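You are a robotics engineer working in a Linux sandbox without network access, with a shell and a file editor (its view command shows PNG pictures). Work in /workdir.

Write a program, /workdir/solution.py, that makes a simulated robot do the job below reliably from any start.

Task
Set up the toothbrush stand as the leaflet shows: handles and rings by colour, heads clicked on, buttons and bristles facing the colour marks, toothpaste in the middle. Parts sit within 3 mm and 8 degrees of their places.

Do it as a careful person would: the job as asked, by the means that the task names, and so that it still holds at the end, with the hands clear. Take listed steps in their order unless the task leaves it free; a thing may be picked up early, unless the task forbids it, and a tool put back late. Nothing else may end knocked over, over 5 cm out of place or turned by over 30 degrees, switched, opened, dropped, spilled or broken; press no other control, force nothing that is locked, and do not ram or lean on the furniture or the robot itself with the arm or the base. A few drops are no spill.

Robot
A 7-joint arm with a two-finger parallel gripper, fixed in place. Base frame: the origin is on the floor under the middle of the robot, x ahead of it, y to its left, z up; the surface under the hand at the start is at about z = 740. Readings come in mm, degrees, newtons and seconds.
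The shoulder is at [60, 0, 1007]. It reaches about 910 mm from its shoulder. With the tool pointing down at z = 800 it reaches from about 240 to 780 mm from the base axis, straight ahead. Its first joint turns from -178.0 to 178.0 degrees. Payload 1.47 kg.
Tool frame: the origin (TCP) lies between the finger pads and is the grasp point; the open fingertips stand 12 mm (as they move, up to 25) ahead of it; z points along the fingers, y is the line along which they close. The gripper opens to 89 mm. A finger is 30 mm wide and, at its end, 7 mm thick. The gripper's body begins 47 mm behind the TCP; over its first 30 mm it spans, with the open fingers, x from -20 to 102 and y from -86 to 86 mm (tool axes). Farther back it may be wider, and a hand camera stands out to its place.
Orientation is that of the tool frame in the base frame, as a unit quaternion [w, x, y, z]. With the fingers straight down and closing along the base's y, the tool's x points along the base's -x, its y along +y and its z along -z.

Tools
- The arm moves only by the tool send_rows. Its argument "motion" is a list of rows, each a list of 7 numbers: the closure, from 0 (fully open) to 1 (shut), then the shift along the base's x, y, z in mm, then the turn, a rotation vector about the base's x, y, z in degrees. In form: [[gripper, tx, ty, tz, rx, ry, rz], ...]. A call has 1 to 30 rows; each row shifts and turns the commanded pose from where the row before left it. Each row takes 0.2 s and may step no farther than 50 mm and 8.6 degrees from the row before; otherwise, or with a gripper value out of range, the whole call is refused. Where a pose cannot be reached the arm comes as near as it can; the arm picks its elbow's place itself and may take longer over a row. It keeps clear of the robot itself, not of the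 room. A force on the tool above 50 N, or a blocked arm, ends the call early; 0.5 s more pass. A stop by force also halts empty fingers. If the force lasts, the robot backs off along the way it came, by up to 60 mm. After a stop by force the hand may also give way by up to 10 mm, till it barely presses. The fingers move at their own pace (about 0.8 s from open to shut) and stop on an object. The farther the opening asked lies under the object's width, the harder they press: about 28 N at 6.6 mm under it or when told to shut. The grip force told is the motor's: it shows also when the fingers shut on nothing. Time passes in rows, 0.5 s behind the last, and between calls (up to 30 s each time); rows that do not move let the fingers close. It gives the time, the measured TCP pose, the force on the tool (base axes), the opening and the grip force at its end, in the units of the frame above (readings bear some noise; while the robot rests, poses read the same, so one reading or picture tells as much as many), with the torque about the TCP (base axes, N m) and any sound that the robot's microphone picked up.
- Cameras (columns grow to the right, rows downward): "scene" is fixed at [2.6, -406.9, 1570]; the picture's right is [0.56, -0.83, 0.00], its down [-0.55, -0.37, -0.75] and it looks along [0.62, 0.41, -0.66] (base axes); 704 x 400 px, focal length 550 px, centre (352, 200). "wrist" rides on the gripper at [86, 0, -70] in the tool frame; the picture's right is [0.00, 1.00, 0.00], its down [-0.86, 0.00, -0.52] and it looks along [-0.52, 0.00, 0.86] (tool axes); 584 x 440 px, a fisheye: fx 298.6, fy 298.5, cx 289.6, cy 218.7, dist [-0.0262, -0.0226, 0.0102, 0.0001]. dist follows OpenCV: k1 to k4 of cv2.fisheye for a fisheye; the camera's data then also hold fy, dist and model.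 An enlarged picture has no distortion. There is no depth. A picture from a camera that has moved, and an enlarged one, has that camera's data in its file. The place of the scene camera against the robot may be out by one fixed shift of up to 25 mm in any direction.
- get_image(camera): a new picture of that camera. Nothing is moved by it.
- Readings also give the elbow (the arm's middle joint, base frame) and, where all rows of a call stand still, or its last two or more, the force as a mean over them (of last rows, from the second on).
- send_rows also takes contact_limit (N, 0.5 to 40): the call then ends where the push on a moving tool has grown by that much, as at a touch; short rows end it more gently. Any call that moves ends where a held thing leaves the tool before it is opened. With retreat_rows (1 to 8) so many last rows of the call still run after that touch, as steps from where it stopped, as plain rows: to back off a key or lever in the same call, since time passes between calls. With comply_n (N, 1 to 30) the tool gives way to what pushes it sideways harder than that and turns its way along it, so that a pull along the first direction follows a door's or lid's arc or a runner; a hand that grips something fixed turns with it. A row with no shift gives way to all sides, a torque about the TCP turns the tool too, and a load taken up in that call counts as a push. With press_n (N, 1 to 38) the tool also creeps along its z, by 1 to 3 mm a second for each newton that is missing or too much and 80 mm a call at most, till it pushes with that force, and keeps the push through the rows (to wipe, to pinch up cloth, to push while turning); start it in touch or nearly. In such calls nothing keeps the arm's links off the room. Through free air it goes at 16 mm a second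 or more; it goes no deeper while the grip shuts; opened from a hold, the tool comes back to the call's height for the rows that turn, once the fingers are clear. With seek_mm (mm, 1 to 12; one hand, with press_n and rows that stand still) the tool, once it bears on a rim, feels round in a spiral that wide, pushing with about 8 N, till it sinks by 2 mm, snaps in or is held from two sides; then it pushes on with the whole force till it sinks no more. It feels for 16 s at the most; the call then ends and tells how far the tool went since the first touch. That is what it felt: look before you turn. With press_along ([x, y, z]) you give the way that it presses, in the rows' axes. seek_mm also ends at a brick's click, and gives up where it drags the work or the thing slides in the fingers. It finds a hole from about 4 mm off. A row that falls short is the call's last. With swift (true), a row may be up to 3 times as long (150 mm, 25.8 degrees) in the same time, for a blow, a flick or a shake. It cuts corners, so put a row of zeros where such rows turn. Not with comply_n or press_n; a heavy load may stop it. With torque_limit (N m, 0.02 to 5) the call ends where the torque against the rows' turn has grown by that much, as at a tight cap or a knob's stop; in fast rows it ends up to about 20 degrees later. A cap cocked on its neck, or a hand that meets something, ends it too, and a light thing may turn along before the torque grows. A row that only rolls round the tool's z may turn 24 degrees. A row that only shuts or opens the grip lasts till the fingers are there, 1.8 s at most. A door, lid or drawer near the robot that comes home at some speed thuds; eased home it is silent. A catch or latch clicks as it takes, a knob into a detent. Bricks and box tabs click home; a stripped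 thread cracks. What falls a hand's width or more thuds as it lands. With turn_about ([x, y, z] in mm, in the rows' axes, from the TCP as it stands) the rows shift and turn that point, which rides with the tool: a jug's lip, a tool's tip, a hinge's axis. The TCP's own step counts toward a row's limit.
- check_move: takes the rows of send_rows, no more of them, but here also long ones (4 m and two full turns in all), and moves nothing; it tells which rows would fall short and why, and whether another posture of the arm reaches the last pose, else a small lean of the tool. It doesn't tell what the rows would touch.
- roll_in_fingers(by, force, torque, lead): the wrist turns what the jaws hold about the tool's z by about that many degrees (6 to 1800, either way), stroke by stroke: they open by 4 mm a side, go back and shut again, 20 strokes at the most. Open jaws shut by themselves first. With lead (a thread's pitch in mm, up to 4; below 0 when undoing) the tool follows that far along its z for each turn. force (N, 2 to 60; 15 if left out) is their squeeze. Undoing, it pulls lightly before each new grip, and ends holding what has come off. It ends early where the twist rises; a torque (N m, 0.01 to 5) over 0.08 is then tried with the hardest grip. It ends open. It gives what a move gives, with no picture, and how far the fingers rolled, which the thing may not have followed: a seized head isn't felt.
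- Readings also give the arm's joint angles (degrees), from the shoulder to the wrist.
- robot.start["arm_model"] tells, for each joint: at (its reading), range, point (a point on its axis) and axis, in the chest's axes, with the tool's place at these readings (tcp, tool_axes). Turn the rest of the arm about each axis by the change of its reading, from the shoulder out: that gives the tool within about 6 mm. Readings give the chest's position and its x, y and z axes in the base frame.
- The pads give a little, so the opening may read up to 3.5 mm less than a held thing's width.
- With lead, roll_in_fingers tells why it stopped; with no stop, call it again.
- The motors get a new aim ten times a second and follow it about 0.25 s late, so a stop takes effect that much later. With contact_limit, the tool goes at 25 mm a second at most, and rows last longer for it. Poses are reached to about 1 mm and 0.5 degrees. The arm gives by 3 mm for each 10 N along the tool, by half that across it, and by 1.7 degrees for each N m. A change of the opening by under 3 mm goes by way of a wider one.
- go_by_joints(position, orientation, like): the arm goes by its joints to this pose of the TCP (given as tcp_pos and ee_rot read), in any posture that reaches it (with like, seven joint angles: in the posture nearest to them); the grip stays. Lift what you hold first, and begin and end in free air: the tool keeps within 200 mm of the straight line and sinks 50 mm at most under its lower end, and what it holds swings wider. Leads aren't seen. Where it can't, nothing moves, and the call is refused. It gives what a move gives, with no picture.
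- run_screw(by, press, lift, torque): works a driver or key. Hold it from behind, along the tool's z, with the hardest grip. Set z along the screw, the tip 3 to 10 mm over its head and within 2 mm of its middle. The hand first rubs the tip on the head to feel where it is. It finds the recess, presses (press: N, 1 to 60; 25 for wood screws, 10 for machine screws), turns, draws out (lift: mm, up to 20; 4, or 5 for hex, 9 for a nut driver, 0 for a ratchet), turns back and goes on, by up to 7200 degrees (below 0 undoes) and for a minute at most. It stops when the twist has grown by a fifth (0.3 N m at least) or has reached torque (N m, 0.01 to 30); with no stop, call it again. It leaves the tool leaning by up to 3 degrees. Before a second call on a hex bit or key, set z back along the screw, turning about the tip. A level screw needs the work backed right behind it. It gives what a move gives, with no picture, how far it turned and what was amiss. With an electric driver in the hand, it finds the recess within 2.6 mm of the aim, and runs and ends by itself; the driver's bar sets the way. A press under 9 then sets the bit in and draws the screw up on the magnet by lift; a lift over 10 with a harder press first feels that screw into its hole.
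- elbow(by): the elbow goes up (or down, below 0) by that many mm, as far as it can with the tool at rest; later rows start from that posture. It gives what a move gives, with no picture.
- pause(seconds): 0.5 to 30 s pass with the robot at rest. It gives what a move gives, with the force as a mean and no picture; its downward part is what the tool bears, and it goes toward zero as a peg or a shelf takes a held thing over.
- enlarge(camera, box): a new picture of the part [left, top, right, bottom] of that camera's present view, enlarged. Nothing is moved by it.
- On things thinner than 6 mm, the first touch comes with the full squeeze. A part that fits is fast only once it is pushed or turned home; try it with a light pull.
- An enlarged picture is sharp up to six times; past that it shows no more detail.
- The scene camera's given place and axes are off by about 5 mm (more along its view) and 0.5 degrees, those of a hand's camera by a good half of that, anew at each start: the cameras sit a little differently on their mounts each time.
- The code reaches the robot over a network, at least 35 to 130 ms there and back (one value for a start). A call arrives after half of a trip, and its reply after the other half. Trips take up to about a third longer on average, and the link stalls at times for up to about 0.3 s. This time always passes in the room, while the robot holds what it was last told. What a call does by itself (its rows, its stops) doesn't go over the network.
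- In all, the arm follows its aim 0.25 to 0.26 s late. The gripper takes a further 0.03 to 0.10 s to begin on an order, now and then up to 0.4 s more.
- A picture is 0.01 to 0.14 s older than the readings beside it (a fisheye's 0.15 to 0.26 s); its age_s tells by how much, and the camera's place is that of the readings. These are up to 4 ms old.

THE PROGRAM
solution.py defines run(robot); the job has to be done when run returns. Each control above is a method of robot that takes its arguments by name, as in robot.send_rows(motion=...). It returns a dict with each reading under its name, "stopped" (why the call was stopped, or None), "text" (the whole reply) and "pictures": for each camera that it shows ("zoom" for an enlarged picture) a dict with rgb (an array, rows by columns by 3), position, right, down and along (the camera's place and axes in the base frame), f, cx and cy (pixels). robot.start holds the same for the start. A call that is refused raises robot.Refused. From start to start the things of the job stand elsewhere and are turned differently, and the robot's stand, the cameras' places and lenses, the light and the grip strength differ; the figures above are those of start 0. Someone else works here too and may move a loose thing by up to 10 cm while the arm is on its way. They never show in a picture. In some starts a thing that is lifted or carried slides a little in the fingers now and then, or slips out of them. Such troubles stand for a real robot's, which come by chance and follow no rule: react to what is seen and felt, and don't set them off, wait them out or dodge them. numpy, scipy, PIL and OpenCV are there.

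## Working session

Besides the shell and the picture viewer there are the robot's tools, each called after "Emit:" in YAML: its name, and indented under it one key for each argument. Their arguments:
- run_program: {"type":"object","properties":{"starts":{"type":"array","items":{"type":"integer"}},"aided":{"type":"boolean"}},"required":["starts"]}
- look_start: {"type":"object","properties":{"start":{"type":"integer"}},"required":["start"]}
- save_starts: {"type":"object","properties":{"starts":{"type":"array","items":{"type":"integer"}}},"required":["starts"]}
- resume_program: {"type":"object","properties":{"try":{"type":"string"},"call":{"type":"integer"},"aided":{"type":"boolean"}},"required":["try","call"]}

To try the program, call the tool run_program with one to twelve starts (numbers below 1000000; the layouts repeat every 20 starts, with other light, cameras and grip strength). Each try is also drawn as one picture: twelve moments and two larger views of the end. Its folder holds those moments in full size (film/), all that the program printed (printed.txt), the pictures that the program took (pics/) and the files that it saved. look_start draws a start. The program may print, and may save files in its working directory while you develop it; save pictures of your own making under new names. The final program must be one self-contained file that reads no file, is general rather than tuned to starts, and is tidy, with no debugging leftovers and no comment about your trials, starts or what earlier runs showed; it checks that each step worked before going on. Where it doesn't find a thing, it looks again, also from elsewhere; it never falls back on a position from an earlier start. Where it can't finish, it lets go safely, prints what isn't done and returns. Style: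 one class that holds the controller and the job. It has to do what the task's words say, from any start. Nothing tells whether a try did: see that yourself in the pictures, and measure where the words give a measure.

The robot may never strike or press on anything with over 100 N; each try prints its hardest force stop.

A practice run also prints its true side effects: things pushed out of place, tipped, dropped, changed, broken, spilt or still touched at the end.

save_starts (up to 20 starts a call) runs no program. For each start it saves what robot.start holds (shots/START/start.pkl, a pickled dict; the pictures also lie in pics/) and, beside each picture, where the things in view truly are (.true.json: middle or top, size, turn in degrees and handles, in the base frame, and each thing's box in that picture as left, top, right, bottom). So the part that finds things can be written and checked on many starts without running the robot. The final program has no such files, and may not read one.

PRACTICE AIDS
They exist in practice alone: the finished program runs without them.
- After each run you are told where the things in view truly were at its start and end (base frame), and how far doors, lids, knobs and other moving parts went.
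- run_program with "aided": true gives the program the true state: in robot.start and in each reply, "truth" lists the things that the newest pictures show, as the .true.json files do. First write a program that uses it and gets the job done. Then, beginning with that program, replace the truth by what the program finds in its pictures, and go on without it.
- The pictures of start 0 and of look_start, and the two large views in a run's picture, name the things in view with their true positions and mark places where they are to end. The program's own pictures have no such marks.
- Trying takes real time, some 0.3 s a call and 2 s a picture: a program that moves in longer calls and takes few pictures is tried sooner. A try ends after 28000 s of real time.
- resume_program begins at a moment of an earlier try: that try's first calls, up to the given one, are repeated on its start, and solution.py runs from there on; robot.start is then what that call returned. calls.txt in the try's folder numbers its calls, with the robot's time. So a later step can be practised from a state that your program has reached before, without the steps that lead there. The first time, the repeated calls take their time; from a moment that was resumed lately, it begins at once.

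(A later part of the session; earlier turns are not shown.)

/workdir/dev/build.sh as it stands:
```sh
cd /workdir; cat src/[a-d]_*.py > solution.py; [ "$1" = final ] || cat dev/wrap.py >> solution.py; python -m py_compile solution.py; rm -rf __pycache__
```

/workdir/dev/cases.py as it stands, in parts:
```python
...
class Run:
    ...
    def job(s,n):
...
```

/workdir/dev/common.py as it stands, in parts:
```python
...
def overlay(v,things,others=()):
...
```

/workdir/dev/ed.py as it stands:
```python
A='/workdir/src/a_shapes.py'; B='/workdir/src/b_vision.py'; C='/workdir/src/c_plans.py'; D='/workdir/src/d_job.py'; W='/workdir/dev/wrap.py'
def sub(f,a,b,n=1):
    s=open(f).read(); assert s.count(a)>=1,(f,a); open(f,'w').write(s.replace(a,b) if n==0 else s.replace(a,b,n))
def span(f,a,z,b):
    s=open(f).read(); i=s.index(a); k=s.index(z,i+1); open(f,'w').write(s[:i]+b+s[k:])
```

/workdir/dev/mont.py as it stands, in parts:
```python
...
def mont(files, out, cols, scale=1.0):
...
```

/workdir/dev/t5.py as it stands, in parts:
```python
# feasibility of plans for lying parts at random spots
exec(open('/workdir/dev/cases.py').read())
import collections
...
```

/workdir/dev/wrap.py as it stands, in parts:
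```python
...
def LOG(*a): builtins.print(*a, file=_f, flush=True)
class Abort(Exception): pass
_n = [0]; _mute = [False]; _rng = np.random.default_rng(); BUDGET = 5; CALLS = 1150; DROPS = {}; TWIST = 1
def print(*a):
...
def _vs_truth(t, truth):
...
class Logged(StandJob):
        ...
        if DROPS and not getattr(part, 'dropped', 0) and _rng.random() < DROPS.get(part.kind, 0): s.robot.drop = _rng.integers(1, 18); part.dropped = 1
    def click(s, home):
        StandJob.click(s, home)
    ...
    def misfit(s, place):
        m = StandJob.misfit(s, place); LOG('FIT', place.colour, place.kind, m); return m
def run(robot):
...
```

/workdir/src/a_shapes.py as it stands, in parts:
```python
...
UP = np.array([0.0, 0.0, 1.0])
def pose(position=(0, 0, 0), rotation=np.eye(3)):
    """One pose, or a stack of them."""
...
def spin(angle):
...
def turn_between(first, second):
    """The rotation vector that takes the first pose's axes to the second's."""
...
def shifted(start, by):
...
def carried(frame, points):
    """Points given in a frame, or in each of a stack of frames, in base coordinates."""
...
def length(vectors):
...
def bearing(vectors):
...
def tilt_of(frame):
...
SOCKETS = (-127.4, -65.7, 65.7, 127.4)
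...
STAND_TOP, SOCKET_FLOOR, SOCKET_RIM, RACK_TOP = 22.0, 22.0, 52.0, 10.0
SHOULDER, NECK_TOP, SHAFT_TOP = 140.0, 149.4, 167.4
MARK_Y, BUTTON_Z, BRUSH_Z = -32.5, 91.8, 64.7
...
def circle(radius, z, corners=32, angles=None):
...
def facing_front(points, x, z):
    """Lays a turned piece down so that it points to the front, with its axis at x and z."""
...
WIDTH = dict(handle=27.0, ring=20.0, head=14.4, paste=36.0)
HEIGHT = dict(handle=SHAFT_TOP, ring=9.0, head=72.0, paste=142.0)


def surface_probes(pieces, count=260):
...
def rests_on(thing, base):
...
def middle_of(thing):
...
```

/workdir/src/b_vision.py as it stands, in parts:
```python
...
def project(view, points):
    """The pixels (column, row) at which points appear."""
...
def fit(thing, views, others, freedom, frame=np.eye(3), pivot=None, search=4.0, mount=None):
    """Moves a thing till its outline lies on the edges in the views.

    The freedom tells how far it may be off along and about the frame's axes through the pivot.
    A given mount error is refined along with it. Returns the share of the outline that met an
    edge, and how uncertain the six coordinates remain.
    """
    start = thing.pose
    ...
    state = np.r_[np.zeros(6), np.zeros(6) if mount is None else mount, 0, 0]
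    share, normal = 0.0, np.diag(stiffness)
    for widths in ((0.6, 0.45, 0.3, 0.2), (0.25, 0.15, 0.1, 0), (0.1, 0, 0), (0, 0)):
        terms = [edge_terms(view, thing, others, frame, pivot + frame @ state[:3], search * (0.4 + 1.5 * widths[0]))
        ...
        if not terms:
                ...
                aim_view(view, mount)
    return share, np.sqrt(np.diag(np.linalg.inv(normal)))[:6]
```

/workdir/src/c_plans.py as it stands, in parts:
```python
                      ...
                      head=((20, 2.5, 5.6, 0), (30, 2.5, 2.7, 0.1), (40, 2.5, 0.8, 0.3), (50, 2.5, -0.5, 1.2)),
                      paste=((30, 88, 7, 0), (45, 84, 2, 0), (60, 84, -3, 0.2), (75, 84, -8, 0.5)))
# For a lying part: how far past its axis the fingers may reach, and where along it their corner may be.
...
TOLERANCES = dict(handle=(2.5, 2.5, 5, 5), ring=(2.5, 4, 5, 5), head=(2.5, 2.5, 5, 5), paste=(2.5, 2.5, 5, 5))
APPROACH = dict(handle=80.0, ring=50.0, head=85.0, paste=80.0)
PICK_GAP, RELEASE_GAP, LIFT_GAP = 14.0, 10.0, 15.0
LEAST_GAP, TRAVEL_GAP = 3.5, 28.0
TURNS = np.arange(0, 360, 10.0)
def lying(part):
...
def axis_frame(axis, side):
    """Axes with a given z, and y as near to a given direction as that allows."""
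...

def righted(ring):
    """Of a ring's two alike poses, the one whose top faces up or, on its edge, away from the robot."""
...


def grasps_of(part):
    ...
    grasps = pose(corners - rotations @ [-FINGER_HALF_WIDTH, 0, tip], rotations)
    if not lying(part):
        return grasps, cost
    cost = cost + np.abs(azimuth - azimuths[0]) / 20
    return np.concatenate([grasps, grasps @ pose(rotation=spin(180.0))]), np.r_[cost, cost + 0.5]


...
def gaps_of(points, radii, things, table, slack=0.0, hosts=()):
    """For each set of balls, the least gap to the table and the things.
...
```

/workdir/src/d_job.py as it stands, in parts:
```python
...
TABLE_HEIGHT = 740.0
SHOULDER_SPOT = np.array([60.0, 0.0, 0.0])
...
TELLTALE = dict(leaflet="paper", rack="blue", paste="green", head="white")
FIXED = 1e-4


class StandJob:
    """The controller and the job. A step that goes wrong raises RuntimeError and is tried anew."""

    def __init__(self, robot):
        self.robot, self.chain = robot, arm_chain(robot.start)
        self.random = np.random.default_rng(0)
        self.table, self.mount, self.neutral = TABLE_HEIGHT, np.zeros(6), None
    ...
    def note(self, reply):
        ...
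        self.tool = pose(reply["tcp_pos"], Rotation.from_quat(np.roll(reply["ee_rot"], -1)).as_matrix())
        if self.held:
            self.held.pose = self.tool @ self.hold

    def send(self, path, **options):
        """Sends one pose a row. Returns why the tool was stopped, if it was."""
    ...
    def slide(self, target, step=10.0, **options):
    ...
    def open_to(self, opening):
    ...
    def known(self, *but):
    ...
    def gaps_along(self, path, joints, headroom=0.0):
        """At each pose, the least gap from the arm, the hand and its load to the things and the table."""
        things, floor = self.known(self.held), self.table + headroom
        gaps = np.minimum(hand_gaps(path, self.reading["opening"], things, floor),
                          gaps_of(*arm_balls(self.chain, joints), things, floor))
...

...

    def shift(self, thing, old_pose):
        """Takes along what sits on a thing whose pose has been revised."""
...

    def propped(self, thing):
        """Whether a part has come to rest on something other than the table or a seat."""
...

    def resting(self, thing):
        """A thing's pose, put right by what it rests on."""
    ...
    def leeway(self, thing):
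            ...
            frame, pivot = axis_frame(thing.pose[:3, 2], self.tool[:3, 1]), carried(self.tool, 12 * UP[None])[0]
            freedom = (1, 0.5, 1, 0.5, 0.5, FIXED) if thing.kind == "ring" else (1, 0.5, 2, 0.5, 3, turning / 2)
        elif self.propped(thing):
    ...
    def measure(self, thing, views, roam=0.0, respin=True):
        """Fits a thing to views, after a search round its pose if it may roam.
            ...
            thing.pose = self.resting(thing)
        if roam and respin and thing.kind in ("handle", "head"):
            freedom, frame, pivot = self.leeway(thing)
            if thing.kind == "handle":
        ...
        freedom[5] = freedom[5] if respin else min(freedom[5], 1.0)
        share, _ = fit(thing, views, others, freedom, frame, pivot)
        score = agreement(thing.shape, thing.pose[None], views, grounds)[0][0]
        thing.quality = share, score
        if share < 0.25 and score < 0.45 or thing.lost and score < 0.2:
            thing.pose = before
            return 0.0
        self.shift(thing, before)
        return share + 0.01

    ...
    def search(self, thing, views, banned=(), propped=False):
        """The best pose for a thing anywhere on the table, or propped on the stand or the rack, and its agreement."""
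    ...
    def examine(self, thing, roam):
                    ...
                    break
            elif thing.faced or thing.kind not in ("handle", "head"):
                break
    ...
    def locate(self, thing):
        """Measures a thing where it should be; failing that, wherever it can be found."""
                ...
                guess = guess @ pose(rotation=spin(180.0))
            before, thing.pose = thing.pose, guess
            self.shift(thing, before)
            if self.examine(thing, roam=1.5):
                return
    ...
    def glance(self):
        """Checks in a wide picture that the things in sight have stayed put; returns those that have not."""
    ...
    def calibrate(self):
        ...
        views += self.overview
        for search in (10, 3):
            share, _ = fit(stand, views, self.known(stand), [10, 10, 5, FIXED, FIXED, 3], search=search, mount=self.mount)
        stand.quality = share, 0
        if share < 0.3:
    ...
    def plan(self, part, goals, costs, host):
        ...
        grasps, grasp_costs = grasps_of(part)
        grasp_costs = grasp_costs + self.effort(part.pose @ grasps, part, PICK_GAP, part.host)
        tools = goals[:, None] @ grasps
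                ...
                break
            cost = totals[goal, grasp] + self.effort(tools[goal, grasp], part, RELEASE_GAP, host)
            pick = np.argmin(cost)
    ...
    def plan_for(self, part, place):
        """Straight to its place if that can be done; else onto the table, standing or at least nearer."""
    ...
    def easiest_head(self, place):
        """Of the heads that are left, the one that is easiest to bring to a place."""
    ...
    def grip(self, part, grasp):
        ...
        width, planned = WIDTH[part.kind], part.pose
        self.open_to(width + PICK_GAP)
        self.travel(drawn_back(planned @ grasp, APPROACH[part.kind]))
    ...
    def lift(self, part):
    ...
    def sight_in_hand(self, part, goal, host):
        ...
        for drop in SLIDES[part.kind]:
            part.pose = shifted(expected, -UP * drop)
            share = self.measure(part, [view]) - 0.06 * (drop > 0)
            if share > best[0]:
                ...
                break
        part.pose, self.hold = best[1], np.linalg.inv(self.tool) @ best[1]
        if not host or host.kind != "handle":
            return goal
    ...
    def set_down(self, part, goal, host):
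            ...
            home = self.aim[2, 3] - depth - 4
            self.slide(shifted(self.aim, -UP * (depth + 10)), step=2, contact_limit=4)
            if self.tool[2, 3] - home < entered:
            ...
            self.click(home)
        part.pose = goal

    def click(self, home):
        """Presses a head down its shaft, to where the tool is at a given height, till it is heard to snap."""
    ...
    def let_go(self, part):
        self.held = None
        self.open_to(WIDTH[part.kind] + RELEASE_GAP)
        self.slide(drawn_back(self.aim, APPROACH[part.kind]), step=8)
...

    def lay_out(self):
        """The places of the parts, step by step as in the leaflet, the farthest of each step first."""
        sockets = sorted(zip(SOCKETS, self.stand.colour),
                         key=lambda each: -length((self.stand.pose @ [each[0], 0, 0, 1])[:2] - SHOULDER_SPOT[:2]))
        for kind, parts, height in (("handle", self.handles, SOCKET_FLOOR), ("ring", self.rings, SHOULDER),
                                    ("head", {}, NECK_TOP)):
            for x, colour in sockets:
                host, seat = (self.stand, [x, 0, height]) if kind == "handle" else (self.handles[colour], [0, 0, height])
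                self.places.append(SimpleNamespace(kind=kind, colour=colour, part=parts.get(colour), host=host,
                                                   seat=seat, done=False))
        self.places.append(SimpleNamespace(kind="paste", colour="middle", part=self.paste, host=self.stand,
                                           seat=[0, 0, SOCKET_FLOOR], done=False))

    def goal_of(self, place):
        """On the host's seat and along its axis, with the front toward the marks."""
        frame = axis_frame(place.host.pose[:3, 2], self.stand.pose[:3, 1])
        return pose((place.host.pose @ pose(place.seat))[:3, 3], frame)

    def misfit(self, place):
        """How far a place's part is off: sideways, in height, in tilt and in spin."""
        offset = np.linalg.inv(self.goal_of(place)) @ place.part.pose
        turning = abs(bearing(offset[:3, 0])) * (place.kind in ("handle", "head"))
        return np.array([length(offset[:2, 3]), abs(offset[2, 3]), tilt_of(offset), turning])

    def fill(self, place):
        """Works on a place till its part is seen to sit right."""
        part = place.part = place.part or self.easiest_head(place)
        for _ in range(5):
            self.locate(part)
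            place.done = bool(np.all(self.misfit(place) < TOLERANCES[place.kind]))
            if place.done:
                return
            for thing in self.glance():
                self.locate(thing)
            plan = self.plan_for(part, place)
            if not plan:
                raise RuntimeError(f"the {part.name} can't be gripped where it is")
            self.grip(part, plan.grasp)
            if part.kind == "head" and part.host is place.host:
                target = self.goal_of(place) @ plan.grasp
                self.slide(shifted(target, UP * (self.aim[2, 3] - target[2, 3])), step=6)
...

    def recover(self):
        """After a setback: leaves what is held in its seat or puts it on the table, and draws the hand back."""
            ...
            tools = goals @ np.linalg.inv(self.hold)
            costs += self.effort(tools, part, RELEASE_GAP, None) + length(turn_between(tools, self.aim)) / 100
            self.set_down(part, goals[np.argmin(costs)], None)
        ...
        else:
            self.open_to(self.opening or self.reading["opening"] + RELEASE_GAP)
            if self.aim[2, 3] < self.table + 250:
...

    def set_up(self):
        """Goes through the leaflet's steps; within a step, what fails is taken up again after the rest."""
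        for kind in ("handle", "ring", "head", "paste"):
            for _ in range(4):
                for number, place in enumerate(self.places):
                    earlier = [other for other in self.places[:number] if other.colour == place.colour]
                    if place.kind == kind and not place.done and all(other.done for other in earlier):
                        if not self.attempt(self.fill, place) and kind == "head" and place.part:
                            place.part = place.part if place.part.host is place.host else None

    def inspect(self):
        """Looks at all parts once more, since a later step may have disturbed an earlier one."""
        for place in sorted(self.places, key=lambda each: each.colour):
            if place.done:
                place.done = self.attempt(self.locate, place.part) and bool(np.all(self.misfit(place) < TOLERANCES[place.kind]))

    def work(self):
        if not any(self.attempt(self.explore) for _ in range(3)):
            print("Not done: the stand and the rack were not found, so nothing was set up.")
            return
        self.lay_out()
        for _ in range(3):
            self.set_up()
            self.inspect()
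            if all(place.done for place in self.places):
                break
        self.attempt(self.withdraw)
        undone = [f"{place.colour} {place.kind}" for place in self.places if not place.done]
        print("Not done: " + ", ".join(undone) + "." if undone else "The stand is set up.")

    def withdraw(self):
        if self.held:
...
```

```bash
cd /workdir && grep -h '^G' runs/015_start{6,7}/log.txt | cut -c1-170 | head -40; grep -h '^FIT' runs/015_start{6,7,8,9,10}/log.txt | grep -E 'head|handle' | awk '{gsub(/[\[\]]/,""); if ($4<9) printf "%s:%s/%s ", substr($3,1,2), $5, $7}'; echo; grep -h 'PLAN head to' runs/015_start*/log.txt | awk '{print $(NF-6), $(NF-4)}' | head -0; grep -h '^H' runs/015_start{7,8}/log.txt | grep head | cut -c1-200 | head -30
```

```text
G 49 [] stand 0.37/0.9 red handle 0.69/0.9 teal handle 0.52/0.6 purple handle 0.64/0.9 orange handle 0.66/0.9
G 77 [] stand 0.31/0.9 teal handle 0.68/0.9 purple handle 0.65/0.9 orange handle 0.59/0.6
G 111 [] stand 0.31/0.9 purple handle 0.72/0.9 orange handle 0.69/0.9
G 142 [] stand 0.41/0.9 orange handle 0.68/0.9
G 175 [] stand 0.48/0.7 paste 0.49/0.9 rack 0.68/0.7
G 211 [] leaflet 0.27/0.4 paste 0.68/0.9 rack 0.67/0.7
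G 236 [] leaflet 0.22/0.3 paste 0.64/0.9 rack 0.68/0.7
G 245 [] leaflet 0.26/0.3 stand 0.35/0.3 paste 0.67/0.8 rack 0.68/0.7
G 275 [] stand 0.60/0.8 paste 0.59/0.5 rack 0.63/0.6
G 316 [] leaflet 0.39/0.4 stand 0.46/0.7 paste 0.70/0.9 rack 0.60/0.5
G 362 [] leaflet 0.38/0.4 stand 0.52/0.8 paste 0.62/0.9 rack 0.63/0.7
G 397 [] stand 0.40/0.4 paste 0.58/0.5 rack 0.77/0.8
G 437 [] leaflet 0.13/0.3 stand 0.40/0.3 paste 0.39/0.3 rack 0.77/0.9
G 469 [] leaflet 0.32/0.3 stand 0.53/0.8 paste 0.70/0.9 rack 0.75/0.9
G 48 [] stand 0.27/0.9 red handle 0.71/0.9 teal handle 0.61/0.9 purple handle 0.70/0.9 orange handle 0.55/0.9 paste 0.50/0.8 rack 0.51/0.4
G 76 [] stand 0.44/0.9 teal handle 0.70/0.9 purple handle 0.65/0.9 orange handle 0.60/0.5 paste 0.61/0.9 rack 0.57/0.5
G 113 [] stand 0.36/0.9 purple handle 0.74/0.9 orange handle 0.52/0.8 paste 0.59/0.9 rack 0.57/0.5
G 145 [] leaflet 0.36/0.4 stand 0.26/0.8 orange handle 0.65/0.9 paste 0.58/0.9 rack 0.56/0.6
G 178 [] stand 0.35/0.8 paste 0.70/0.9 rack 0.66/0.7
G 202 [] stand 0.28/0.3 rack 0.70/0.7
G 225 [] stand 0.35/0.8 paste 0.56/0.3 rack 0.69/0.7
G 247 [] leaflet 0.25/0.3 stand 0.40/0.3 paste 0.72/0.9 rack 0.67/0.7
G 261 [] rack 0.72/0.6
G 300 [] leaflet 0.45/0.5 stand 0.35/0.8 paste 0.70/0.9 rack 0.65/0.7
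G 339 [] leaflet 0.30/0.5 stand 0.45/0.5 paste 0.52/0.9 rack 0.68/0.6
G 360 [] leaflet 0.46/0.5 stand 0.48/0.8 paste 0.68/0.9 rack 0.69/0.7
G 389 [] leaflet 0.21/0.4 stand 0.38/0.8 paste 0.52/0.9 rack 0.70/0.7
G 410 [] leaflet 0.25/0.5 stand 0.41/0.8 paste 0.54/0.9 rack 0.72/0.7
G 433 [] leaflet 0.47/0.5 stand 0.42/0.8 paste 0.62/0.9 rack 0.68/0.8
G 467 [] leaflet 0.50/0.5 stand 0.40/0.8 paste 0.59/0.9 rack 0.74/0.9
G 503 [] leaflet 0.28/0.4 paste 0.79/0.9 rack 0.69/0.7
ha:0.1/2.7 ha:0.1/0. ha:0.1/0.3 ha:0.1/1.7 he:1.2/0.7 he:0.5/0. he:0.9/0.7 he:0.7/0.7 ha:0./0.7 he:0.8/0.6 ha:0./0.2 he:1.1/0.5 ha:0./2.5 he:0.9/1. ha:0.1/0.1 he:0.8/0.3 ha:0./1.2 ha:0./0.5 ha:0./0.5 ha:0.1/1.3 he:0.9/6.5 he:0.6/0.7 he:1.4/5.4 he:1.2/6.7 he:1.3/0.8 he:0.9/0.2 he:0.6/4.9 ha:0./1.1 he:0.6/4.6 ha:0./0.4 he:0.8/0.5 ha:0./1.7 he:0.8/0.9 ha:0./0.1 he:0.8/1.1 ha:0./1.3 ha:0./2.4 ha:0./1. ha:0./1.4 he:0.7/1. he:0.5/0.7 he:0.8/0.3 he:0.4/0. ha:0./0.5 he:0.6/0.5 ha:0./2.6 he:0.5/0.9 ha:0.1/0.8 he:0.4/0. ha:0.1/1.3 he:0.9/0.5 ha:0./0.8 ha:0./1.3 ha:0./2.2 ha:0./0. he:0.8/3.6 he:1.1/1.3 he:1.6/1.4 he:1.7/1.9 ha:0./0.4 he:1.6/1. ha:0./1. he:1.6/1.1 ha:0./2. he:0.9/3.3 ha:0./0.3 he:1./1.6 ha:0./1.7 ha:0.1/0.7 ha:0./0.6 ha:0.1/1.3 he:1.2/0.9 he:0.7/0.8 he:0.7/0.9 he:0.8/4.9 ha:0./0.2 he:0.7/4.5 ha:0./1.5 he:0.8/0.9 ha:0./3.5 he:1.1/1.5 ha:0./1.4 he:0.8/0.7 
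H141 head ['0.44', '0.44', '0.00', '0.00'] was err [ 0.2  1.5 -1.5] yaw -0 tilt 0/2 now err [-0.1  0.4 -1.9] yaw 1 tilt 1/2 host q0.85 err [ 1.8 -0.1 -0.5] yaw -1 tilt 0/0
H147 head ['0.49', '0.00', '0.00', '0.26'] was err [-0.6 -0.4 -2. ] yaw 2 tilt 0/2 now err [-0.6 -0.5 -2.1] yaw 1 tilt 1/2 host q0.79 err [ 1.9  0.1 -0.5] yaw -1 tilt 0/0
H165 head ['0.46', '0.45', '0.29', '0.27'] was err [-0.1  1.4 -2.2] yaw 1 tilt 0/2 now err [-0.3  0.5 -2.5] yaw 1 tilt 1/2 host q0.83 err [ 2.1 -0.2 -0.5] yaw 0 tilt 0/0
H171 head ['0.49', '0.00', '0.00', '0.00'] was err [-0.1 -0.4 -2.1] yaw 1 tilt 0/2 now err [-0.4 -0.6 -1.6] yaw 1 tilt 0/2 host q0.84 err [ 1.9  0.1 -0.5] yaw 0 tilt 0/0
H194 head ['0.45', '0.45', '0.28', '0.29'] was err [ 1.2  0.4 -0.9] yaw -3 tilt 0/1 now err [ 0.8 -0.1 -1.3] yaw 0 tilt 1/1 host q0.77 err [ 1.5  0.9 -0.5] yaw -0 tilt 0/0
H200 head ['0.46', '0.45', '0.30', '0.00'] was err [ 0.4  0.  -1.4] yaw -0 tilt 0/1 now err [ 0.4 -0.2 -1.4] yaw 0 tilt 0/1 host q0.83 err [ 1.4  0.8 -0.5] yaw -0 tilt 0/0
H213 head ['0.46', '0.52', '0.00', '0.00'] was err [ 1.1 -1.3  0.2] yaw -8 tilt 0/1 now err [ 0.3 -0.2 -0.9] yaw -6 tilt 1/1 host q0.86 err [ 0.9  0.4 -0.5] yaw 1 tilt 0/0
H219 head ['0.50', '0.47', '0.46', '0.00'] was err [ 0.5  0.8 -1.1] yaw -6 tilt 0/1 now err [ 0.5  1.1 -1.8] yaw -5 tilt 0/1 host q0.88 err [ 1.3  0.5 -0.5] yaw 1 tilt 0/0
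H138 head ['0.54', '0.53', '0.26', '0.27'] was err [-1.1 -0.2  0.1] yaw 1 tilt 0/0 now err [-0.9  0.5 -0.9] yaw 0 tilt 1/0 host q0.82 err [-0.7  0.1 -0.7] yaw 0 tilt 0/0
H144 head ['0.53', '0.51', '0.00', '0.27'] was err [-0.2  0.5 -1.5] yaw -1 tilt 0/1 now err [-0.4  0.2 -1.8] yaw -0 tilt 0/1 host q0.83 err [-0.5 -0.1 -0.7] yaw 0 tilt 0/0
H157 head ['0.50', '0.51', '0.00', '0.00'] was err [-0.6 -0.4 -2.4] yaw 1 tilt 0/1 now err [-0.7  0.6 -2.1] yaw -1 tilt 1/1 host q0.75 err [-0.5 -0.8 -0.7] yaw -0 tilt 0/0
H163 head ['0.52', '0.51', '0.27', '0.00'] was err [-0.9  0.5 -1.6] yaw -0 tilt 0/0 now err [-0.8  0.6 -1.3] yaw 0 tilt 1/0 host q0.78 err [ 0.1 -1.  -0.7] yaw -0 tilt 0/0
H176 head ['0.53', '0.52', '0.00', '0.00'] was err [-0.2 -0.2 -1.8] yaw 1 tilt 0/1 now err [-0.3  0.6 -2.1] yaw -0 tilt 2/1 host q0.79 err [-0.3 -0.4 -0.7] yaw -0 tilt 0/0
H182 head ['0.53', '0.51', '0.00', '0.00'] was err [-0.9  0.3 -1.7] yaw -1 tilt 0/0 now err [-1.   0.3 -1.6] yaw -0 tilt 0/0 host q0.83 err [-0.4 -0.6 -0.7] yaw -0 tilt 0/0
H195 head ['0.41', '0.43', '0.00', '0.00'] was err [-0.8 -0.4 -0.9] yaw -7 tilt 0/1 now err [-0.6  0.6 -1.1] yaw -4 tilt 0/1 host q0.81 err [-0.4 -0.5 -0.7] yaw -1 tilt 0/0
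H201 head ['0.43', '0.43', '0.00', '0.00'] was err [-0.7  0.5 -0.8] yaw -5 tilt 0/0 now err [-0.8  0.6 -1. ] yaw -2 tilt 0/0 host q0.85 err [-0.  -0.6 -0.7] yaw -1 tilt 0/0
H207 head ['0.44', '0.44', '0.00', '0.00'] was err [-0.6  0.9 -1.6] yaw -2 tilt 0/1 now err [-0.8  0.9 -1.5] yaw -1 tilt 0/1 host q0.84 err [ 0.  -0.3 -0.7] yaw -1 tilt 0/0
```

```bash
cd /workdir && for s in 4 6 7 8 9 10; do grep -v '^   \.' runs/015_start$s/log.txt | grep -E '^(PLAN head|M[0-9]+ head|H[0-9]+ head)' | python3 -c "
import sys,re
out=[];last=None
for l in sys.stdin:
    if l.startswith('PLAN'): last=re.search(r'lean (\d+)',l); last=last and last.group(1); continue
    y=re.findall(r'yaw (-?\d+)',l)
    if l.startswith('H'): out.append('%s(%s>%s)'%(l.split()[0],y[0],y[1]))
    elif 'on rack' in l: out.append('r'+y[0] if y else 'r?')
    else: out.append('L%s s%s |'%(last,y[0] if y else '?'))
print($s,' '.join(out))
"; done
```

```text
4 r-0 r0 r-0 r0 r-0 r-0 H144(1>0) H150(-0>0) L20 s1 | L20 s1 | L20 s4 | L20 s-1 | L20 s-1 | L20 s-0 | L60 s-0 | r1 r1 H196(1>0) H202(0>0) L20 s0 | r1 r1 H215(1>-1) H221(-0>0) L20 s-0 | r1 r1 H234(-4>-2) H240(-2>-1) L20 s-0 | L20 s-25 | L20 s27 | L20 s22 | L20 s35 | L20 s103 | L20 s103 | L20 s103 | L20 s103 | L20 s11 | L20 s24 | L20 s25 | L20 s25 | L20 s103 | L20 s102 | L20 s102 | L20 s103 | L20 s103 | L20 s-76 | L20 s-76 | L20 s160 | L20 s-100 | L20 s-95 | L20 s-95 | L20 s92 | L20 s-85 | L20 s23 | L20 s7 | L20 s7 | L20 s103 | L20 s103 | L20 s103 | L20 s-141 | L20 s15 | L20 s15 | L20 s15 | L20 s-173 | L20 s-174 | L20 s-174 | L20 s9 | L20 s9 | L20 s9 | L20 s9 | L20 s-147 | L20 s-147 | L20 s100 | L20 s104 | L20 s121 | L20 s124 | L20 s-180 | L20 s0 | L20 s0 | L20 s0 | L20 s-69 | L20 s103 | L20 s103 | L20 s103 | L20 s103 | L20 s103 | L20 s-169 | L20 s-89 | L20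 s-89 | L20 s-92 | L20 s-92 | L20 s-112 | L20 s-112 | L20 s97 | L20 s-171 | L20 s-166 | L20 s-166 | L20 s0 | L20 s-1 | L20 s-0 |
6 r1 r0 r0 r-0 r0 r0 H139(-1>1) H145(1>1) L20 s-1 | r-1 r-1 H158(-3>0) H164(0>-0) L20 s0 | r0 r0 H177(0>2) H183(2>0) H189(0>-0) L20 s-1 | r-0 r-0 H202(0>-0) H208(-0>-0) L20 s-0 | L20 s-0 | L20 s-0 | L20 s-1 | L20 s-0 |
7 r-0 r-0 r-0 r-0 r0 r-0 H141(-0>1) H147(2>1) L20 s-1 | L20 s-0 | L20 s0 | r0 r0 H165(1>1) H171(1>1) L20 s-0 | L20 s-0 | L20 s-0 | L20 s-0 | L20 s0 | r0 r0 H194(-3>0) H200(-0>0) L20 s1 | r-0 r-0 H213(-8>-6) H219(-6>-5) L20 s1 | L20 s1 | L20 s0 | L20 s0 | L20 s-0 |
8 r-1 r-1 r-0 r-0 r-0 r-0 H138(1>0) H144(-1>-0) L20 s-0 | r-1 r-1 H157(1>-1) H163(-0>0) L20 s0 | r-1 r-1 H176(1>-0) H182(-1>-0) L20 s-1 | r-1 r-0 H195(-7>-4) H201(-5>-2) H207(-2>-1) L20 s-0 | L20 s0 | L20 s0 | L20 s-0 | L20 s-1 |
9 r0 r-0 r-0 r-0 r-0 r-0 H140(-0>1) L20 s0 | L20 s0 | L20 s0 | H151(-1>-0) H154(-1>-0) L20 s1 | r-0 r-0 H164(-2>-0) L20 s1 | L20 s1 | L20 s1 | H175(-1>-1) H181(-1>-1) L20 s-0 | r-0 r-0 H194(-1>-1) H197(-1>-0) L20 s1 | r-1 r-1 H207(-3>0) H210(0>-1) L20 s1 | L20 s0 | L20 s1 | L20 s1 | L20 s0 |
10 r0 r0 r0 r0 r0 r0 H166(1>1) H169(1>1) L40 s1 | r-1 r-1 H179(-0>1) H185(1>-0) L20 s0 | r-0 r-0 H198(-0>-0) H204(-0>-0) L20 s-0 | r0 r0 H217(-0>-3) H223(-3>-2) L20 s1 | L20 s0 | L20 s-1 | L20 s0 | L20 s0 |
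```

```bash
cd /workdir && cat > dev/t6.py <<'EOF'
# in-hand spin of heads from several starting spins
exec(open('/workdir/dev/cases.py').read())
for run,ns in (('015_start7',(141,194,213,219)),('015_start8',(138,195,201)),('015_start4',(144,234)),('015_start10',(166,217)),('015_start6',(158,177))):
    R=Run(run)
    for n in ns:
        j,t,V,c=R.job(n); p0=t.pose; T=V[0].picture['truth']; out=[]
        yaw=lambda: int(_vs_truth(t,T).split('yaw')[1].split()[0].replace('-0','0'))
        y0=yaw()
        for a in (0,-7,7,-14,14):
            t.pose=p0@pose(rotation=spin(float(a))); s=j.measure(t,V); y1=yaw(); s2=j.measure(t,V); out.append('%+d:%.2f>%+d,%.2f>%+d'%(y0+a,s,y1,s2,yaw()))
        print(run[4:],n,*out)
EOF
export OMP_NUM_THREADS=1 OPENBLAS_NUM_THREADS=1; timeout 500 python dev/t6.py
```

```text
start7 141 +0:0.44>+1,0.48>+0 -7:0.48>+0,0.48>+0 +7:0.43>+3,0.44>+1 -14:0.48>-2,0.48>+0 +14:0.38>+6,0.44>+2
start7 194 -3:0.45>+0,0.49>+0 -10:0.43>-1,0.44>+0 +4:0.46>+2,0.49>+1 -17:0.38>-3,0.44>-1 +11:0.45>+4,0.50>+1
start7 213 -8:0.46>-6,0.53>-4 -15:0.39>-12,0.43>-9 -1:0.55>-1,0.57>+0 -22:0.32>-18,0.37>-14 +6:0.58>+4,0.60>+2
start7 219 -6:0.50>-5,0.49>-3 -13:0.40>-10,0.47>-6 +1:0.55>+0,0.56>+0 -20:0.37>-17,0.39>-14 +8:0.55>+4,0.56>+3
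start8 138 +1:0.54>+0,0.54>+0 -6:0.52>-1,0.54>+0 +8:0.53>+2,0.54>+1 -13:0.45>-4,0.54>-1 +15:0.50>+3,0.52>+1
start8 195 -7:0.41>-4,0.43>-2 -14:0.38>-7,0.48>-2 +0:0.43>-2,0.44>-1 -21:0.27>-11,0.44>-4 +7:0.43>+0,0.43>-1
start8 201 -5:0.43>-2,0.44>-1 -12:0.42>-3,0.45>-1 +2:0.40>+0,0.40>-1 -19:0.37>-6,0.46>-2 +9:0.39>+1,0.41>-1
start4 144 +1:0.51>+0,0.52>+0 -6:0.50>-1,0.52>+0 +8:0.50>+2,0.51>+1 -13:0.41>-5,0.52>-1 +15:0.39>+9,0.49>+2
start4 234 -4:0.50>-2,0.50>+0 -11:0.47>-7,0.47>-5 +3:0.50>+3,0.50>+2 -18:0.43>-13,0.47>-10 +10:0.45>+8,0.47>+6
start10 166 +1:0.76>+1,0.75>+1 -6:0.76>+0,0.75>+1 +8:0.74>+1,0.76>+1 -13:0.71>-1,0.76>+1 +15:0.72>+2,0.78>+1
start10 217 +0:0.41>-3,0.41>-3 -7:0.37>-8,0.40>-6 +7:0.42>+1,0.41>+0 -14:0.33>-13,0.37>-9 +14:0.45>+6,0.44>+4
start6 158 -3:0.51>+0,0.49>+0 -10:0.49>-2,0.50>-1 +4:0.48>+2,0.52>+0 -17:0.47>-4,0.49>-1 +11:0.44>+4,0.50>+1
start6 177 +0:0.40>+2,0.44>+0 -7:0.41>+0,0.45>+0 +7:0.35>+7,0.43>+1 -14:0.44>-2,0.45>-1 +14:0.28>+16,0.35>+5
```

```bash
cd /workdir && cat > dev/t6.py <<'EOF'
# in-hand spin of heads from several starting spins
exec(open('/workdir/dev/cases.py').read())
old=StandJob.leeway
for run,ns in (('015_start7',(141,194,213,219)),('015_start8',(138,195,201)),('015_start4',(144,234)),('015_start10',(166,217)),('015_start6',(158,177))):
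    R=Run(run)
    for n in ns:
        j,t,V,c=R.job(n); p0=t.pose; T=V[0].picture['truth']; out=[]
        yaw=lambda: int(_vs_truth(t,T).split('yaw')[1].split()[0].replace('-0','0'))
        y0=yaw()
        for fr in (8,16):
            def lw(s,th):
                f,a,b=old(s,th); f[5]=fr; return f,a,b
            StandJob.leeway=lw
            for a in (0,-8,8):
                t.pose=p0@pose(rotation=spin(float(a))); s=j.measure(t,V); y1=yaw(); s2=j.measure(t,V); out.append('%+d:%.2f>%+d>%+d'%(y0+a,s,y1,yaw()))
            out.append('|')
        print(run[4:],n,*out)
EOF
export OMP_NUM_THREADS=1 OPENBLAS_NUM_THREADS=1; timeout 500 python dev/t6.py
```

```text
start7 141 +0:0.45>+1>+0 -8:0.49>+1>+1 +8:0.45>+3>+0 | +0:0.45>+2>+0 -8:0.48>+1>+1 +8:0.45>+3>+0 |
start7 194 -3:0.45>+1>+0 -11:0.45>+0>+0 +5:0.46>+2>+1 | -3:0.46>+1>+0 -11:0.44>+1>+0 +5:0.47>+2>+1 |
start7 213 -8:0.48>-4>-2 -16:0.42>-9>-5 +0:0.57>-1>+0 | -8:0.55>-3>-2 -16:0.43>-7>-4 +0:0.58>-1>-1 |
start7 219 -6:0.49>-4>-1 -14:0.43>-8>-3 +2:0.56>-1>+0 | -6:0.49>-4>+0 -14:0.45>-6>-3 +2:0.55>-1>-1 |
start8 138 +1:0.54>+0>+0 -7:0.53>-1>+0 +9:0.54>+1>+1 | +1:0.54>+0>+0 -7:0.53>+0>+0 +9:0.53>+0>+0 |
start8 195 -7:0.44>-3>-1 -15:0.42>-5>-1 +1:0.42>-2>-1 | -7:0.44>-3>-1 -15:0.45>-4>-1 +1:0.42>-3>-1 |
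start8 201 -5:0.44>-1>+0 -13:0.44>-2>-1 +3:0.41>-1>-1 | -5:0.43>-1>+0 -13:0.44>-2>-1 +3:0.41>-1>-1 |
start4 144 +1:0.51>+0>+0 -7:0.50>-1>+0 +9:0.51>+1>+0 | +1:0.51>+0>+0 -7:0.50>-1>+0 +9:0.51>+0>+1 |
start4 234 -4:0.49>+0>+1 -12:0.47>-3>+0 +4:0.49>+4>+2 | -4:0.49>+1>+1 -12:0.48>-1>+0 +4:0.48>+4>+2 |
start10 166 +1:0.76>+1>+1 -7:0.77>+0>+1 +9:0.75>+1>+1 | +1:0.76>+1>+1 -7:0.76>+1>+1 +9:0.76>+1>+1 |
start10 217 +0:0.40>-5>-3 -8:0.36>-8>-5 +8:0.41>-2>-2 | +0:0.38>-6>-3 -8:0.37>-8>-4 +8:0.41>-3>-2 |
start6 158 -3:0.50>+1>+0 -11:0.50>+0>+0 +5:0.48>+2>+0 | -3:0.49>+1>+0 -11:0.49>+0>+0 +5:0.49>+2>+0 |
start6 177 +0:0.39>+2>+0 -8:0.40>+2>+0 +8:0.38>+4>+1 | +0:0.39>+2>+0 -8:0.40>+2>+0 +8:0.39>+5>+1 |
```

```bash
cd /workdir && cp -r src src_015 && python - <<'EOF'
exec(open('/workdir/dev/ed.py').read())
# plans
sub(C,'''paste=((30, 88, 7, 0), (45, 84, 2, 0), (60, 84, -3, 0.2), (75, 84, -8, 0.5)))''','''paste=((30, 88, 7, 0.5), (45, 84, 2, 0), (60, 84, -3, 0.1), (75, 84, -8, 0.5)))''')
sub(C,'''PICK_GAP, RELEASE_GAP, LIFT_GAP = 14.0, 10.0, 15.0
LEAST_GAP, TRAVEL_GAP = 3.5, 28.0''','''# By how much the open fingers are wider than a part; at a head they have to pass its bristles.
PICK_GAP = dict(handle=14.0, ring=14.0, head=18.0, paste=14.0)
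RELEASE_GAP = dict(handle=10.0, ring=10.0, head=18.0, paste=10.0)
LEAST_GAP, LIFT_GAP, TRAVEL_GAP = 3.5, 15.0, 28.0''')
sub(C,'''    if not lying(part):
        return grasps, cost
''','''    if part.kind == "head":
        bristles = carried(np.linalg.inv(grasps), facing_front(circle(6.4, 10.8, 12), 0, BRUSH_Z))
        cost = cost + 2.5 * np.any((np.abs(bristles[..., 1]) > 9) & (bristles[..., 0] < 17), axis=1)
    if not lying(part):
        return grasps, cost
''')
sub(C,'''def righted(ring):''','''def clicked(part):
    """Whether a part is a head that is down on a handle's neck."""
    if part.kind != "head" or not part.host or part.host.kind != "handle":
        return False
    return (np.linalg.inv(part.host.pose) @ part.pose)[2, 3] < NECK_TOP + TOLERANCES["head"][1]


def righted(ring):''')
# guests
sub(D,'''            self.held.pose = self.tool @ self.hold

''','''            self.put(self.held, self.tool @ self.hold)

''')
span(D,'''    def shift(self, thing, old_pose):''','''    def propped(''','''    def put(self, thing, new_pose):
        """Gives a thing a new pose, and takes along what sits on it."""
        for guest in self.known():
            if guest.host is thing:
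                self.put(guest, new_pose @ np.linalg.inv(thing.pose) @ guest.pose)
        thing.pose = new_pose

''')
sub(D,'''        if share < 0.25 and score < 0.45 or thing.lost and score < 0.2:
            thing.pose = before
            return 0.0
        self.shift(thing, before)
''','''        found, thing.pose = thing.pose, before
        if share < 0.25 and score < 0.45 or thing.lost and score < 0.2:
            return 0.0
        self.put(thing, found)
''')
sub(D,'''            before, thing.pose = thing.pose, guess
            self.shift(thing, before)
''','''            self.put(thing, guess)
''')
sub(D,'''        things, floor = self.known(self.held), self.table + headroom
''','''        load = [thing for thing in self.known() if thing is self.held or rests_on(thing, self.held)]
        things, floor = self.known(*load), self.table + headroom
''')
sub(D,'''        if self.held:
            gaps = np.minimum(gaps, gaps_of(carried(path @ self.hold, self.held.shape.skin), 0, things, floor))
''','''        for thing in load:
            skins = carried(path @ np.linalg.inv(self.tool) @ thing.pose, thing.shape.skin)
            gaps = np.minimum(gaps, gaps_of(skins, 0, things, floor))
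''')
sub(D,'(1, 0.5, 2, 0.5, 3, turning / 2)','(1, 0.5, 2, 0.5, 3, turning)')
sub(D,'''            part.pose = shifted(expected, -UP * drop)
''','''            self.put(part, shifted(expected, -UP * drop))
''')
sub(D,'''        part.pose, self.hold = best[1], np.linalg.inv(self.tool) @ best[1]
''','''        self.put(part, best[1])
        if part.kind == "head":
            self.measure(part, [view])
        self.hold = np.linalg.inv(self.tool) @ part.pose
''')
sub(D,'''        part.pose = goal

''','''        self.put(part, goal)

''')
sub(D,'-UP * (depth + 10)), step=2','-UP * (depth + 18)), step=2')
# gaps
sub(D,'part, PICK_GAP, part.host)','part, PICK_GAP[part.kind], part.host)')
sub(D,'part, RELEASE_GAP, host)','part, RELEASE_GAP[part.kind], host)')
sub(D,'part, RELEASE_GAP, None) + length(turn_between(tools, self.aim)) / 100','part, RELEASE_GAP[part.kind], None)\n            costs += length(turn_between(tools, self.aim)) / 100')
sub(D,'self.open_to(width + PICK_GAP)','self.open_to(width + PICK_GAP[part.kind])')
sub(D,'WIDTH[part.kind] + RELEASE_GAP)','WIDTH[part.kind] + RELEASE_GAP[part.kind])')
sub(D,'self.reading["opening"] + RELEASE_GAP)','self.reading["opening"] + 18)')
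# calibration
sub(D,'''        for search in (10, 3):
            share, _ = fit(stand, views, self.known(stand), [10, 10, 5, FIXED, FIXED, 3], search=search, mount=self.mount)
''','''        for search, rise in ((10, 5), (3, 5), (3, FIXED)):
            if rise == FIXED and abs(stand.pose[2, 3] - TABLE_HEIGHT) < 3:
                stand.pose = pose([*stand.pose[:2, 3], TABLE_HEIGHT], stand.pose[:3, :3])
            freedom = 10, 10, rise, FIXED, FIXED, 3
            share = fit(stand, views, self.known(stand), freedom, search=search, mount=self.mount)
''')
sub(D,'share, _ = fit(thing, views, others, freedom, frame, pivot)','share = fit(thing, views, others, freedom, frame, pivot)')
sub(B,'''    A given mount error is refined along with it. Returns the share of the outline that met an
    edge, and how uncertain the six coordinates remain.
''','''    A given mount error is refined along with it. Returns the share of the outline that met an edge.
''')
sub(B,'    share, normal = 0.0, np.diag(stiffness)\n','    share = 0.0\n')
sub(B,'return share, np.sqrt(np.diag(np.linalg.inv(normal)))[:6]','return share')
# steps
span(D,'''    def lay_out(self):''','''    def recover(self):''','''    def lay_out(self):
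        """The places of the parts, step by step as in the leaflet, the farthest of each step first."""
        sockets = sorted(zip(SOCKETS, self.stand.colour),
                         key=lambda each: -length((self.stand.pose @ [each[0], 0, 0, 1])[:2] - SHOULDER_SPOT[:2]))
        for x, colour in sockets:
            handle = self.handles[colour]
            socket = new_place("handle", colour, handle, self.stand, [x, 0, SOCKET_FLOOR])
            neck = new_place("ring", colour, self.rings[colour], handle, [0, 0, SHOULDER], after=socket)
            self.places += [socket, neck, new_place("head", colour, None, handle, [0, 0, NECK_TOP], after=neck)]
        self.places.append(new_place("paste", "middle", self.paste, self.stand, [0, 0, SOCKET_FLOOR]))

    def skew(self, part):
        """A clicked head turns with its handle, so the angle between the two is shared: this is a part's half."""
        for head in filter(clicked, self.heads):
            half = bearing((np.linalg.inv(head.host.pose) @ head.pose)[:3, 0]) / 2
            if part is head or part is head.host:
                return half if part is head else -half
        return 0.0

    def goal_of(self, place):
        """On the host's seat and along its axis, with the front toward the marks."""
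        frame = axis_frame(place.host.pose[:3, 2], self.stand.pose[:3, 1])
        return pose((place.host.pose @ pose(place.seat))[:3, 3], frame @ spin(self.skew(place.part)))

    def misfit(self, place):
        """How far a place's part is off: sideways, in height, in tilt and in spin."""
        offset = np.linalg.inv(self.goal_of(place)) @ place.part.pose
        turning = (abs(bearing(offset[:3, 0])) + min(abs(self.skew(place.part)), 3)) * (place.kind in FRONTED)
        return np.array([length(offset[:2, 3]), abs(offset[2, 3]), tilt_of(offset), turning])

    def check(self, place):
        """Looks at a place's part, wherever it is, and notes whether it sits right."""
        place.done = False
        self.locate(place.part)
        if np.all(self.misfit(place) < TOLERANCES[place.kind]):
            place.done, place.part.host, place.part.seat = True, place.host, place.seat

    def ready(self, place):
        """Whether the parts under a place sit right, by all that has been seen of them."""
        under = place.after
        return not under or under.done and under.part.host is under.host and self.ready(under)

    def twist(self, part, goal):
        """Turns a gripped part in its seat, and clicks a head on if it isn't yet."""
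        target, home, before = goal @ np.linalg.inv(self.hold), clicked(part), part.pose
        self.held = None if home else part
        self.slide(shifted(target, UP * (self.aim[2, 3] - target[2, 3])), step=6)
        if home:
            self.put(part.host, part.host.pose @ pose(rotation=spin(turn_between(before, goal)[2])))
        elif part.kind == "head":
            self.click(target[2, 3])

    def fill(self, place):
        """Works on a place till its part is seen to sit right."""
        if place.tries > 1:
            self.locate(place.host)
        if place.kind == "head" and not (place.part and place.part.host is place.host):
            place.part = None
            place.part = self.easiest_head(place)
        part = place.part
        for _ in range(5):
            self.check(place)
            if place.done:
                return
            for thing in self.glance():
                self.locate(thing)
            if not self.ready(place):
                raise RuntimeError(f"the {place.host.name} isn't ready for its {place.kind}")
            plan = self.plan_for(part, place)
            if not plan:
                raise RuntimeError(f"the {part.name} can't be gripped where it is")
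            seated = part.kind in FRONTED and part.host is place.host and self.misfit(place)[0] < 9
            self.grip(part, plan.grasp)
            if seated:
                self.twist(part, self.goal_of(place))
            else:
                self.lift(part)
                self.set_down(part, plan.goal, plan.host)
            self.let_go(part)
        raise RuntimeError(f"the {part.name} still doesn't sit right")

''')
span(D,'''    def set_up(self):''','''    def withdraw(self):''','''    def set_up(self):
        """Goes through the leaflet's steps; within a step, what fails is taken up again after the rest."""
        while True:
            for place in self.places:
                place.done = place.done and place.part.host is place.host and self.ready(place)
            waiting = [place for place in self.places if not place.done and place.tries < 7 and self.ready(place)]
            if not waiting:
                return
            place = min(waiting, key=lambda each: (STEPS.index(each.kind), each.tries))
            place.tries += 1
            self.attempt(self.fill, place)

    def work(self):
        """Sets the stand up, and looks at all parts once more, since a later step may disturb an earlier one."""
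        if not any(self.attempt(self.explore) for _ in range(3)):
            print("Not done: the stand and the rack were not found, so nothing was set up.")
            return
        self.lay_out()
        for _ in range(3):
            self.set_up()
            finished = [place for place in self.places if place.done]
            for place in finished:
                self.attempt(self.check, place)
            if all(place.done for place in finished):
                break
        self.attempt(self.withdraw)
        undone = [f"{place.colour} {place.kind}" for place in self.places
                  if not place.done or abs(self.skew(place.part)) > 6]
        print("Not done: " + ", ".join(undone) + "." if undone else "The stand is set up.")

''')
sub(D,'''FIXED = 1e-4

''','''FIXED = 1e-4
STEPS = ("handle", "ring", "head", "paste")


def new_place(kind, colour, part, host, seat, after=None):
    """Where a part belongs: at a seat in its host's frame, after the part of another place."""
    return SimpleNamespace(kind=kind, colour=colour, part=part, host=host, seat=seat, after=after, done=False, tries=0)

''')
sub(A,'''HEIGHT = dict(handle=SHAFT_TOP, ring=9.0, head=72.0, paste=142.0)
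''','''HEIGHT = dict(handle=SHAFT_TOP, ring=9.0, head=72.0, paste=142.0)
FRONTED = ("handle", "head")
''')
sub(D,'''thing.kind in ("handle", "head"):
            freedom''','''thing.kind in FRONTED:
            freedom''')
sub(D,'thing.kind not in ("handle", "head"):','thing.kind not in FRONTED:')
sub(W,'BUDGET = 5; CALLS = 1150; DROPS = {}; TWIST = 1','BUDGET = 9; CALLS = 1400; DROPS = {}')
span(W,'    def click(s, home):','    def misfit(','')
sub(W,"LOG('FIT', place.colour, place.kind, m); return m","LOG('FIT', place.colour, place.kind, m) if m[0] < 20 else 0; return m")
EOF
sh dev/build.sh; grep -n "shift(" src/*.py dev/*.py; grep -n "fit(" src/d_job.py; sed -n 1,89p dev/mock.py | head -30
```

```text
296:                fit(thing, views, others, np.r_[freedom[:5], FIXED], frame, pivot)
300:        share = fit(thing, views, others, freedom, frame, pivot)
479:            share = fit(stand, views, self.known(stand), freedom, search=search, mount=self.mount)
687:    def misfit(self, place):
697:        if np.all(self.misfit(place) < TOLERANCES[place.kind]):
734:            seated = part.kind in FRONTED and part.host is place.host and self.misfit(place)[0] < 9
exec(open('/workdir/dev/common.py').read())
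import json
class Mock:
    class Refused(Exception): pass
    def __init__(s,n):
        s.start=pickle.load(open(f'/workdir/shots/{n}/start.pkl','rb')); s.ch=arm_chain(s.start); s.q=np.array(s.start['joint angles']); s.cmd=forward(s.ch,s.q[None])[0][0]
        s.op=89; s.calls=0; s.rows=0; s.worst=0; s.elbows=0; s.job=None
    def track(s,t,null=False):
        for _ in range(3):
            tools,points,axes=forward(s.ch,s.q[None])
            e=np.r_[t[:3,3]-tools[0,:3,3],300*np.radians(turn_between(tools[0],t))]
            if length(e)<.3 and not null: break
            J=np.concatenate([np.cross(axes[0],tools[0,:3,3]-points[0]),300*axes[0]],axis=1)
            d=np.degrees(J@np.linalg.solve(J.T@J+30*np.eye(6),e))
            s.q=np.clip(s.q+d/max(1,np.abs(d).max()/10),*s.ch.limits.T)
    def reply(s,stopped=None):
        t=forward(s.ch,s.q[None])[0][0]; s.calls+=1
        return {'tcp_pos':t[:3,3],'ee_rot':np.roll(Rotation.from_matrix(t[:3,:3]).as_quat(),1),'opening':s.op,'stopped':stopped,'joint angles':s.q.copy(),'force':[0,0,0]}
    def send_rows(s,motion,contact_limit=None):
        m=np.array(motion); assert len(m)<=30 and length(m[:,1:4]).max()<=50 and length(m[:,4:]).max()<=8.6
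        stop=None
        for r in m:
            n=pose(s.cmd[:3,3]+r[1:4],turn(r[4:])@s.cmd[:3,:3])
            if contact_limit and s.job.held and r[3]<0 and (n@s.job.hold)[2,3]<s.floor-.01:
                n=shifted(n,UP*(s.floor-(n@s.job.hold)[2,3])); stop='touch'
            for t in between(s.cmd,n,[.5,1]): s.track(t)
            s.cmd=n; s.rows+=1
            if stop: break
        s.op=89*(1-m[-1,0]) if m[-1,0]<1 else s.width-1
        return s.reply(stop)
```

```bash
cd /workdir && cat > dev/t7.py <<'EOF'
# can a clicked head be told from an unclicked one, from either hypothesis?
exec(open('/workdir/dev/cases.py').read())
for run in ('014_start0','014_start2','014_start3','015_start7','015_start9'):
    R=Run(run); k=0
    for n,c in enumerate(R.C):
        st=c['things'][c['thing']]
        if c['what']=='measure' and st['kind']=='head' and not c['held'] and st['host'] and c['things'][st['host'][0]]['kind']=='handle' and k<6:
            j,t,V,c=R.job(n); p0=t.pose; T=[x for x in V[-1].picture['truth'] if x['name']=='brush head']; out=[]; k+=1
            x=min(T,key=lambda x:length(middle_of(t)-x['centre']))
            for z in (0,3,6):
                t.pose=p0; t.seat=[0,0,NECK_TOP+z]; s=j.measure(t,V,respin=False); out.append('%d:%.2f>%+.1f'%(z,s,(np.linalg.inv(t.host.pose)@t.pose)[2,3]-NECK_TOP))
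            print(run,n,'true %+.0f'%(x['centre'][2]-947),'k',c['args']['k'],*out)
EOF
export OMP_NUM_THREADS=1 OPENBLAS_NUM_THREADS=1; timeout 500 python dev/t7.py
```

```text
015_start7 154 true +0 k {} 0:0.74>+1.0 3:0.73>+1.4 6:0.72>+1.6
015_start7 156 true +0 k {'respin': False} 0:0.79>-2.7 3:0.78>-1.7 6:0.76>-0.9
015_start7 159 true +0 k {} 0:0.80>+0.6 3:0.80>+0.8 6:0.80>+1.0
015_start7 178 true +0 k {} 0:0.74>+1.6 3:0.75>+2.0 6:0.75>+2.2
015_start7 180 true +0 k {'respin': False} 0:0.85>-2.2 3:0.82>-1.1 6:0.82>-0.2
015_start7 183 true +0 k {} 0:0.69>+1.0 3:0.68>+1.4 6:0.69>+1.9
015_start9 158 true +0 k {} 0:0.81>-1.6 3:0.77>+1.2 6:0.77>+3.8
015_start9 188 true +0 k {} 0:0.84>-1.1 3:0.83>+1.2 6:0.82>+3.6
015_start9 201 true +0 k {} 0:0.87>-1.4 3:0.85>+1.0 6:0.82>+3.4
015_start9 214 true +0 k {} 0:0.82>-1.6 3:0.81>+0.9 6:0.80>+3.4
015_start9 248 true +0 k {} 0:0.87>-1.7 3:0.85>+0.7 6:0.83>+3.1
015_start9 256 true +0 k {} 0:0.89>-1.7 3:0.89>+0.7 6:0.86>+3.0
```

```bash
cd /workdir && cat > /tmp/v.py <<'EOF'
exec(open('/workdir/dev/cases.py').read())
ims=[]
for run,n in (('015_start9',158),('015_start9',214),('015_start7',178)):
    R=Run(run); j,t,V,c=R.job(n); t.pose=j.resting(t); v=V[-1]
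    im=overlay(v,[t],j.known(t)); raw=v.picture['rgb'][...,::-1].copy()
    u=project(v,middle_of(t)[None])[0]; h=45*v.picture['f']/length(middle_of(t)-v.origin)
    for x in (raw,im): ims.append(cv2.resize(cv2.getRectSubPix(x,(int(h),int(2*h)),tuple(u)),(260,520),interpolation=cv2.INTER_CUBIC))
mont(ims,'/workdir/view/a.png',6,1)
EOF
timeout 200 python /tmp/v.py
```

```text
(no output)
```

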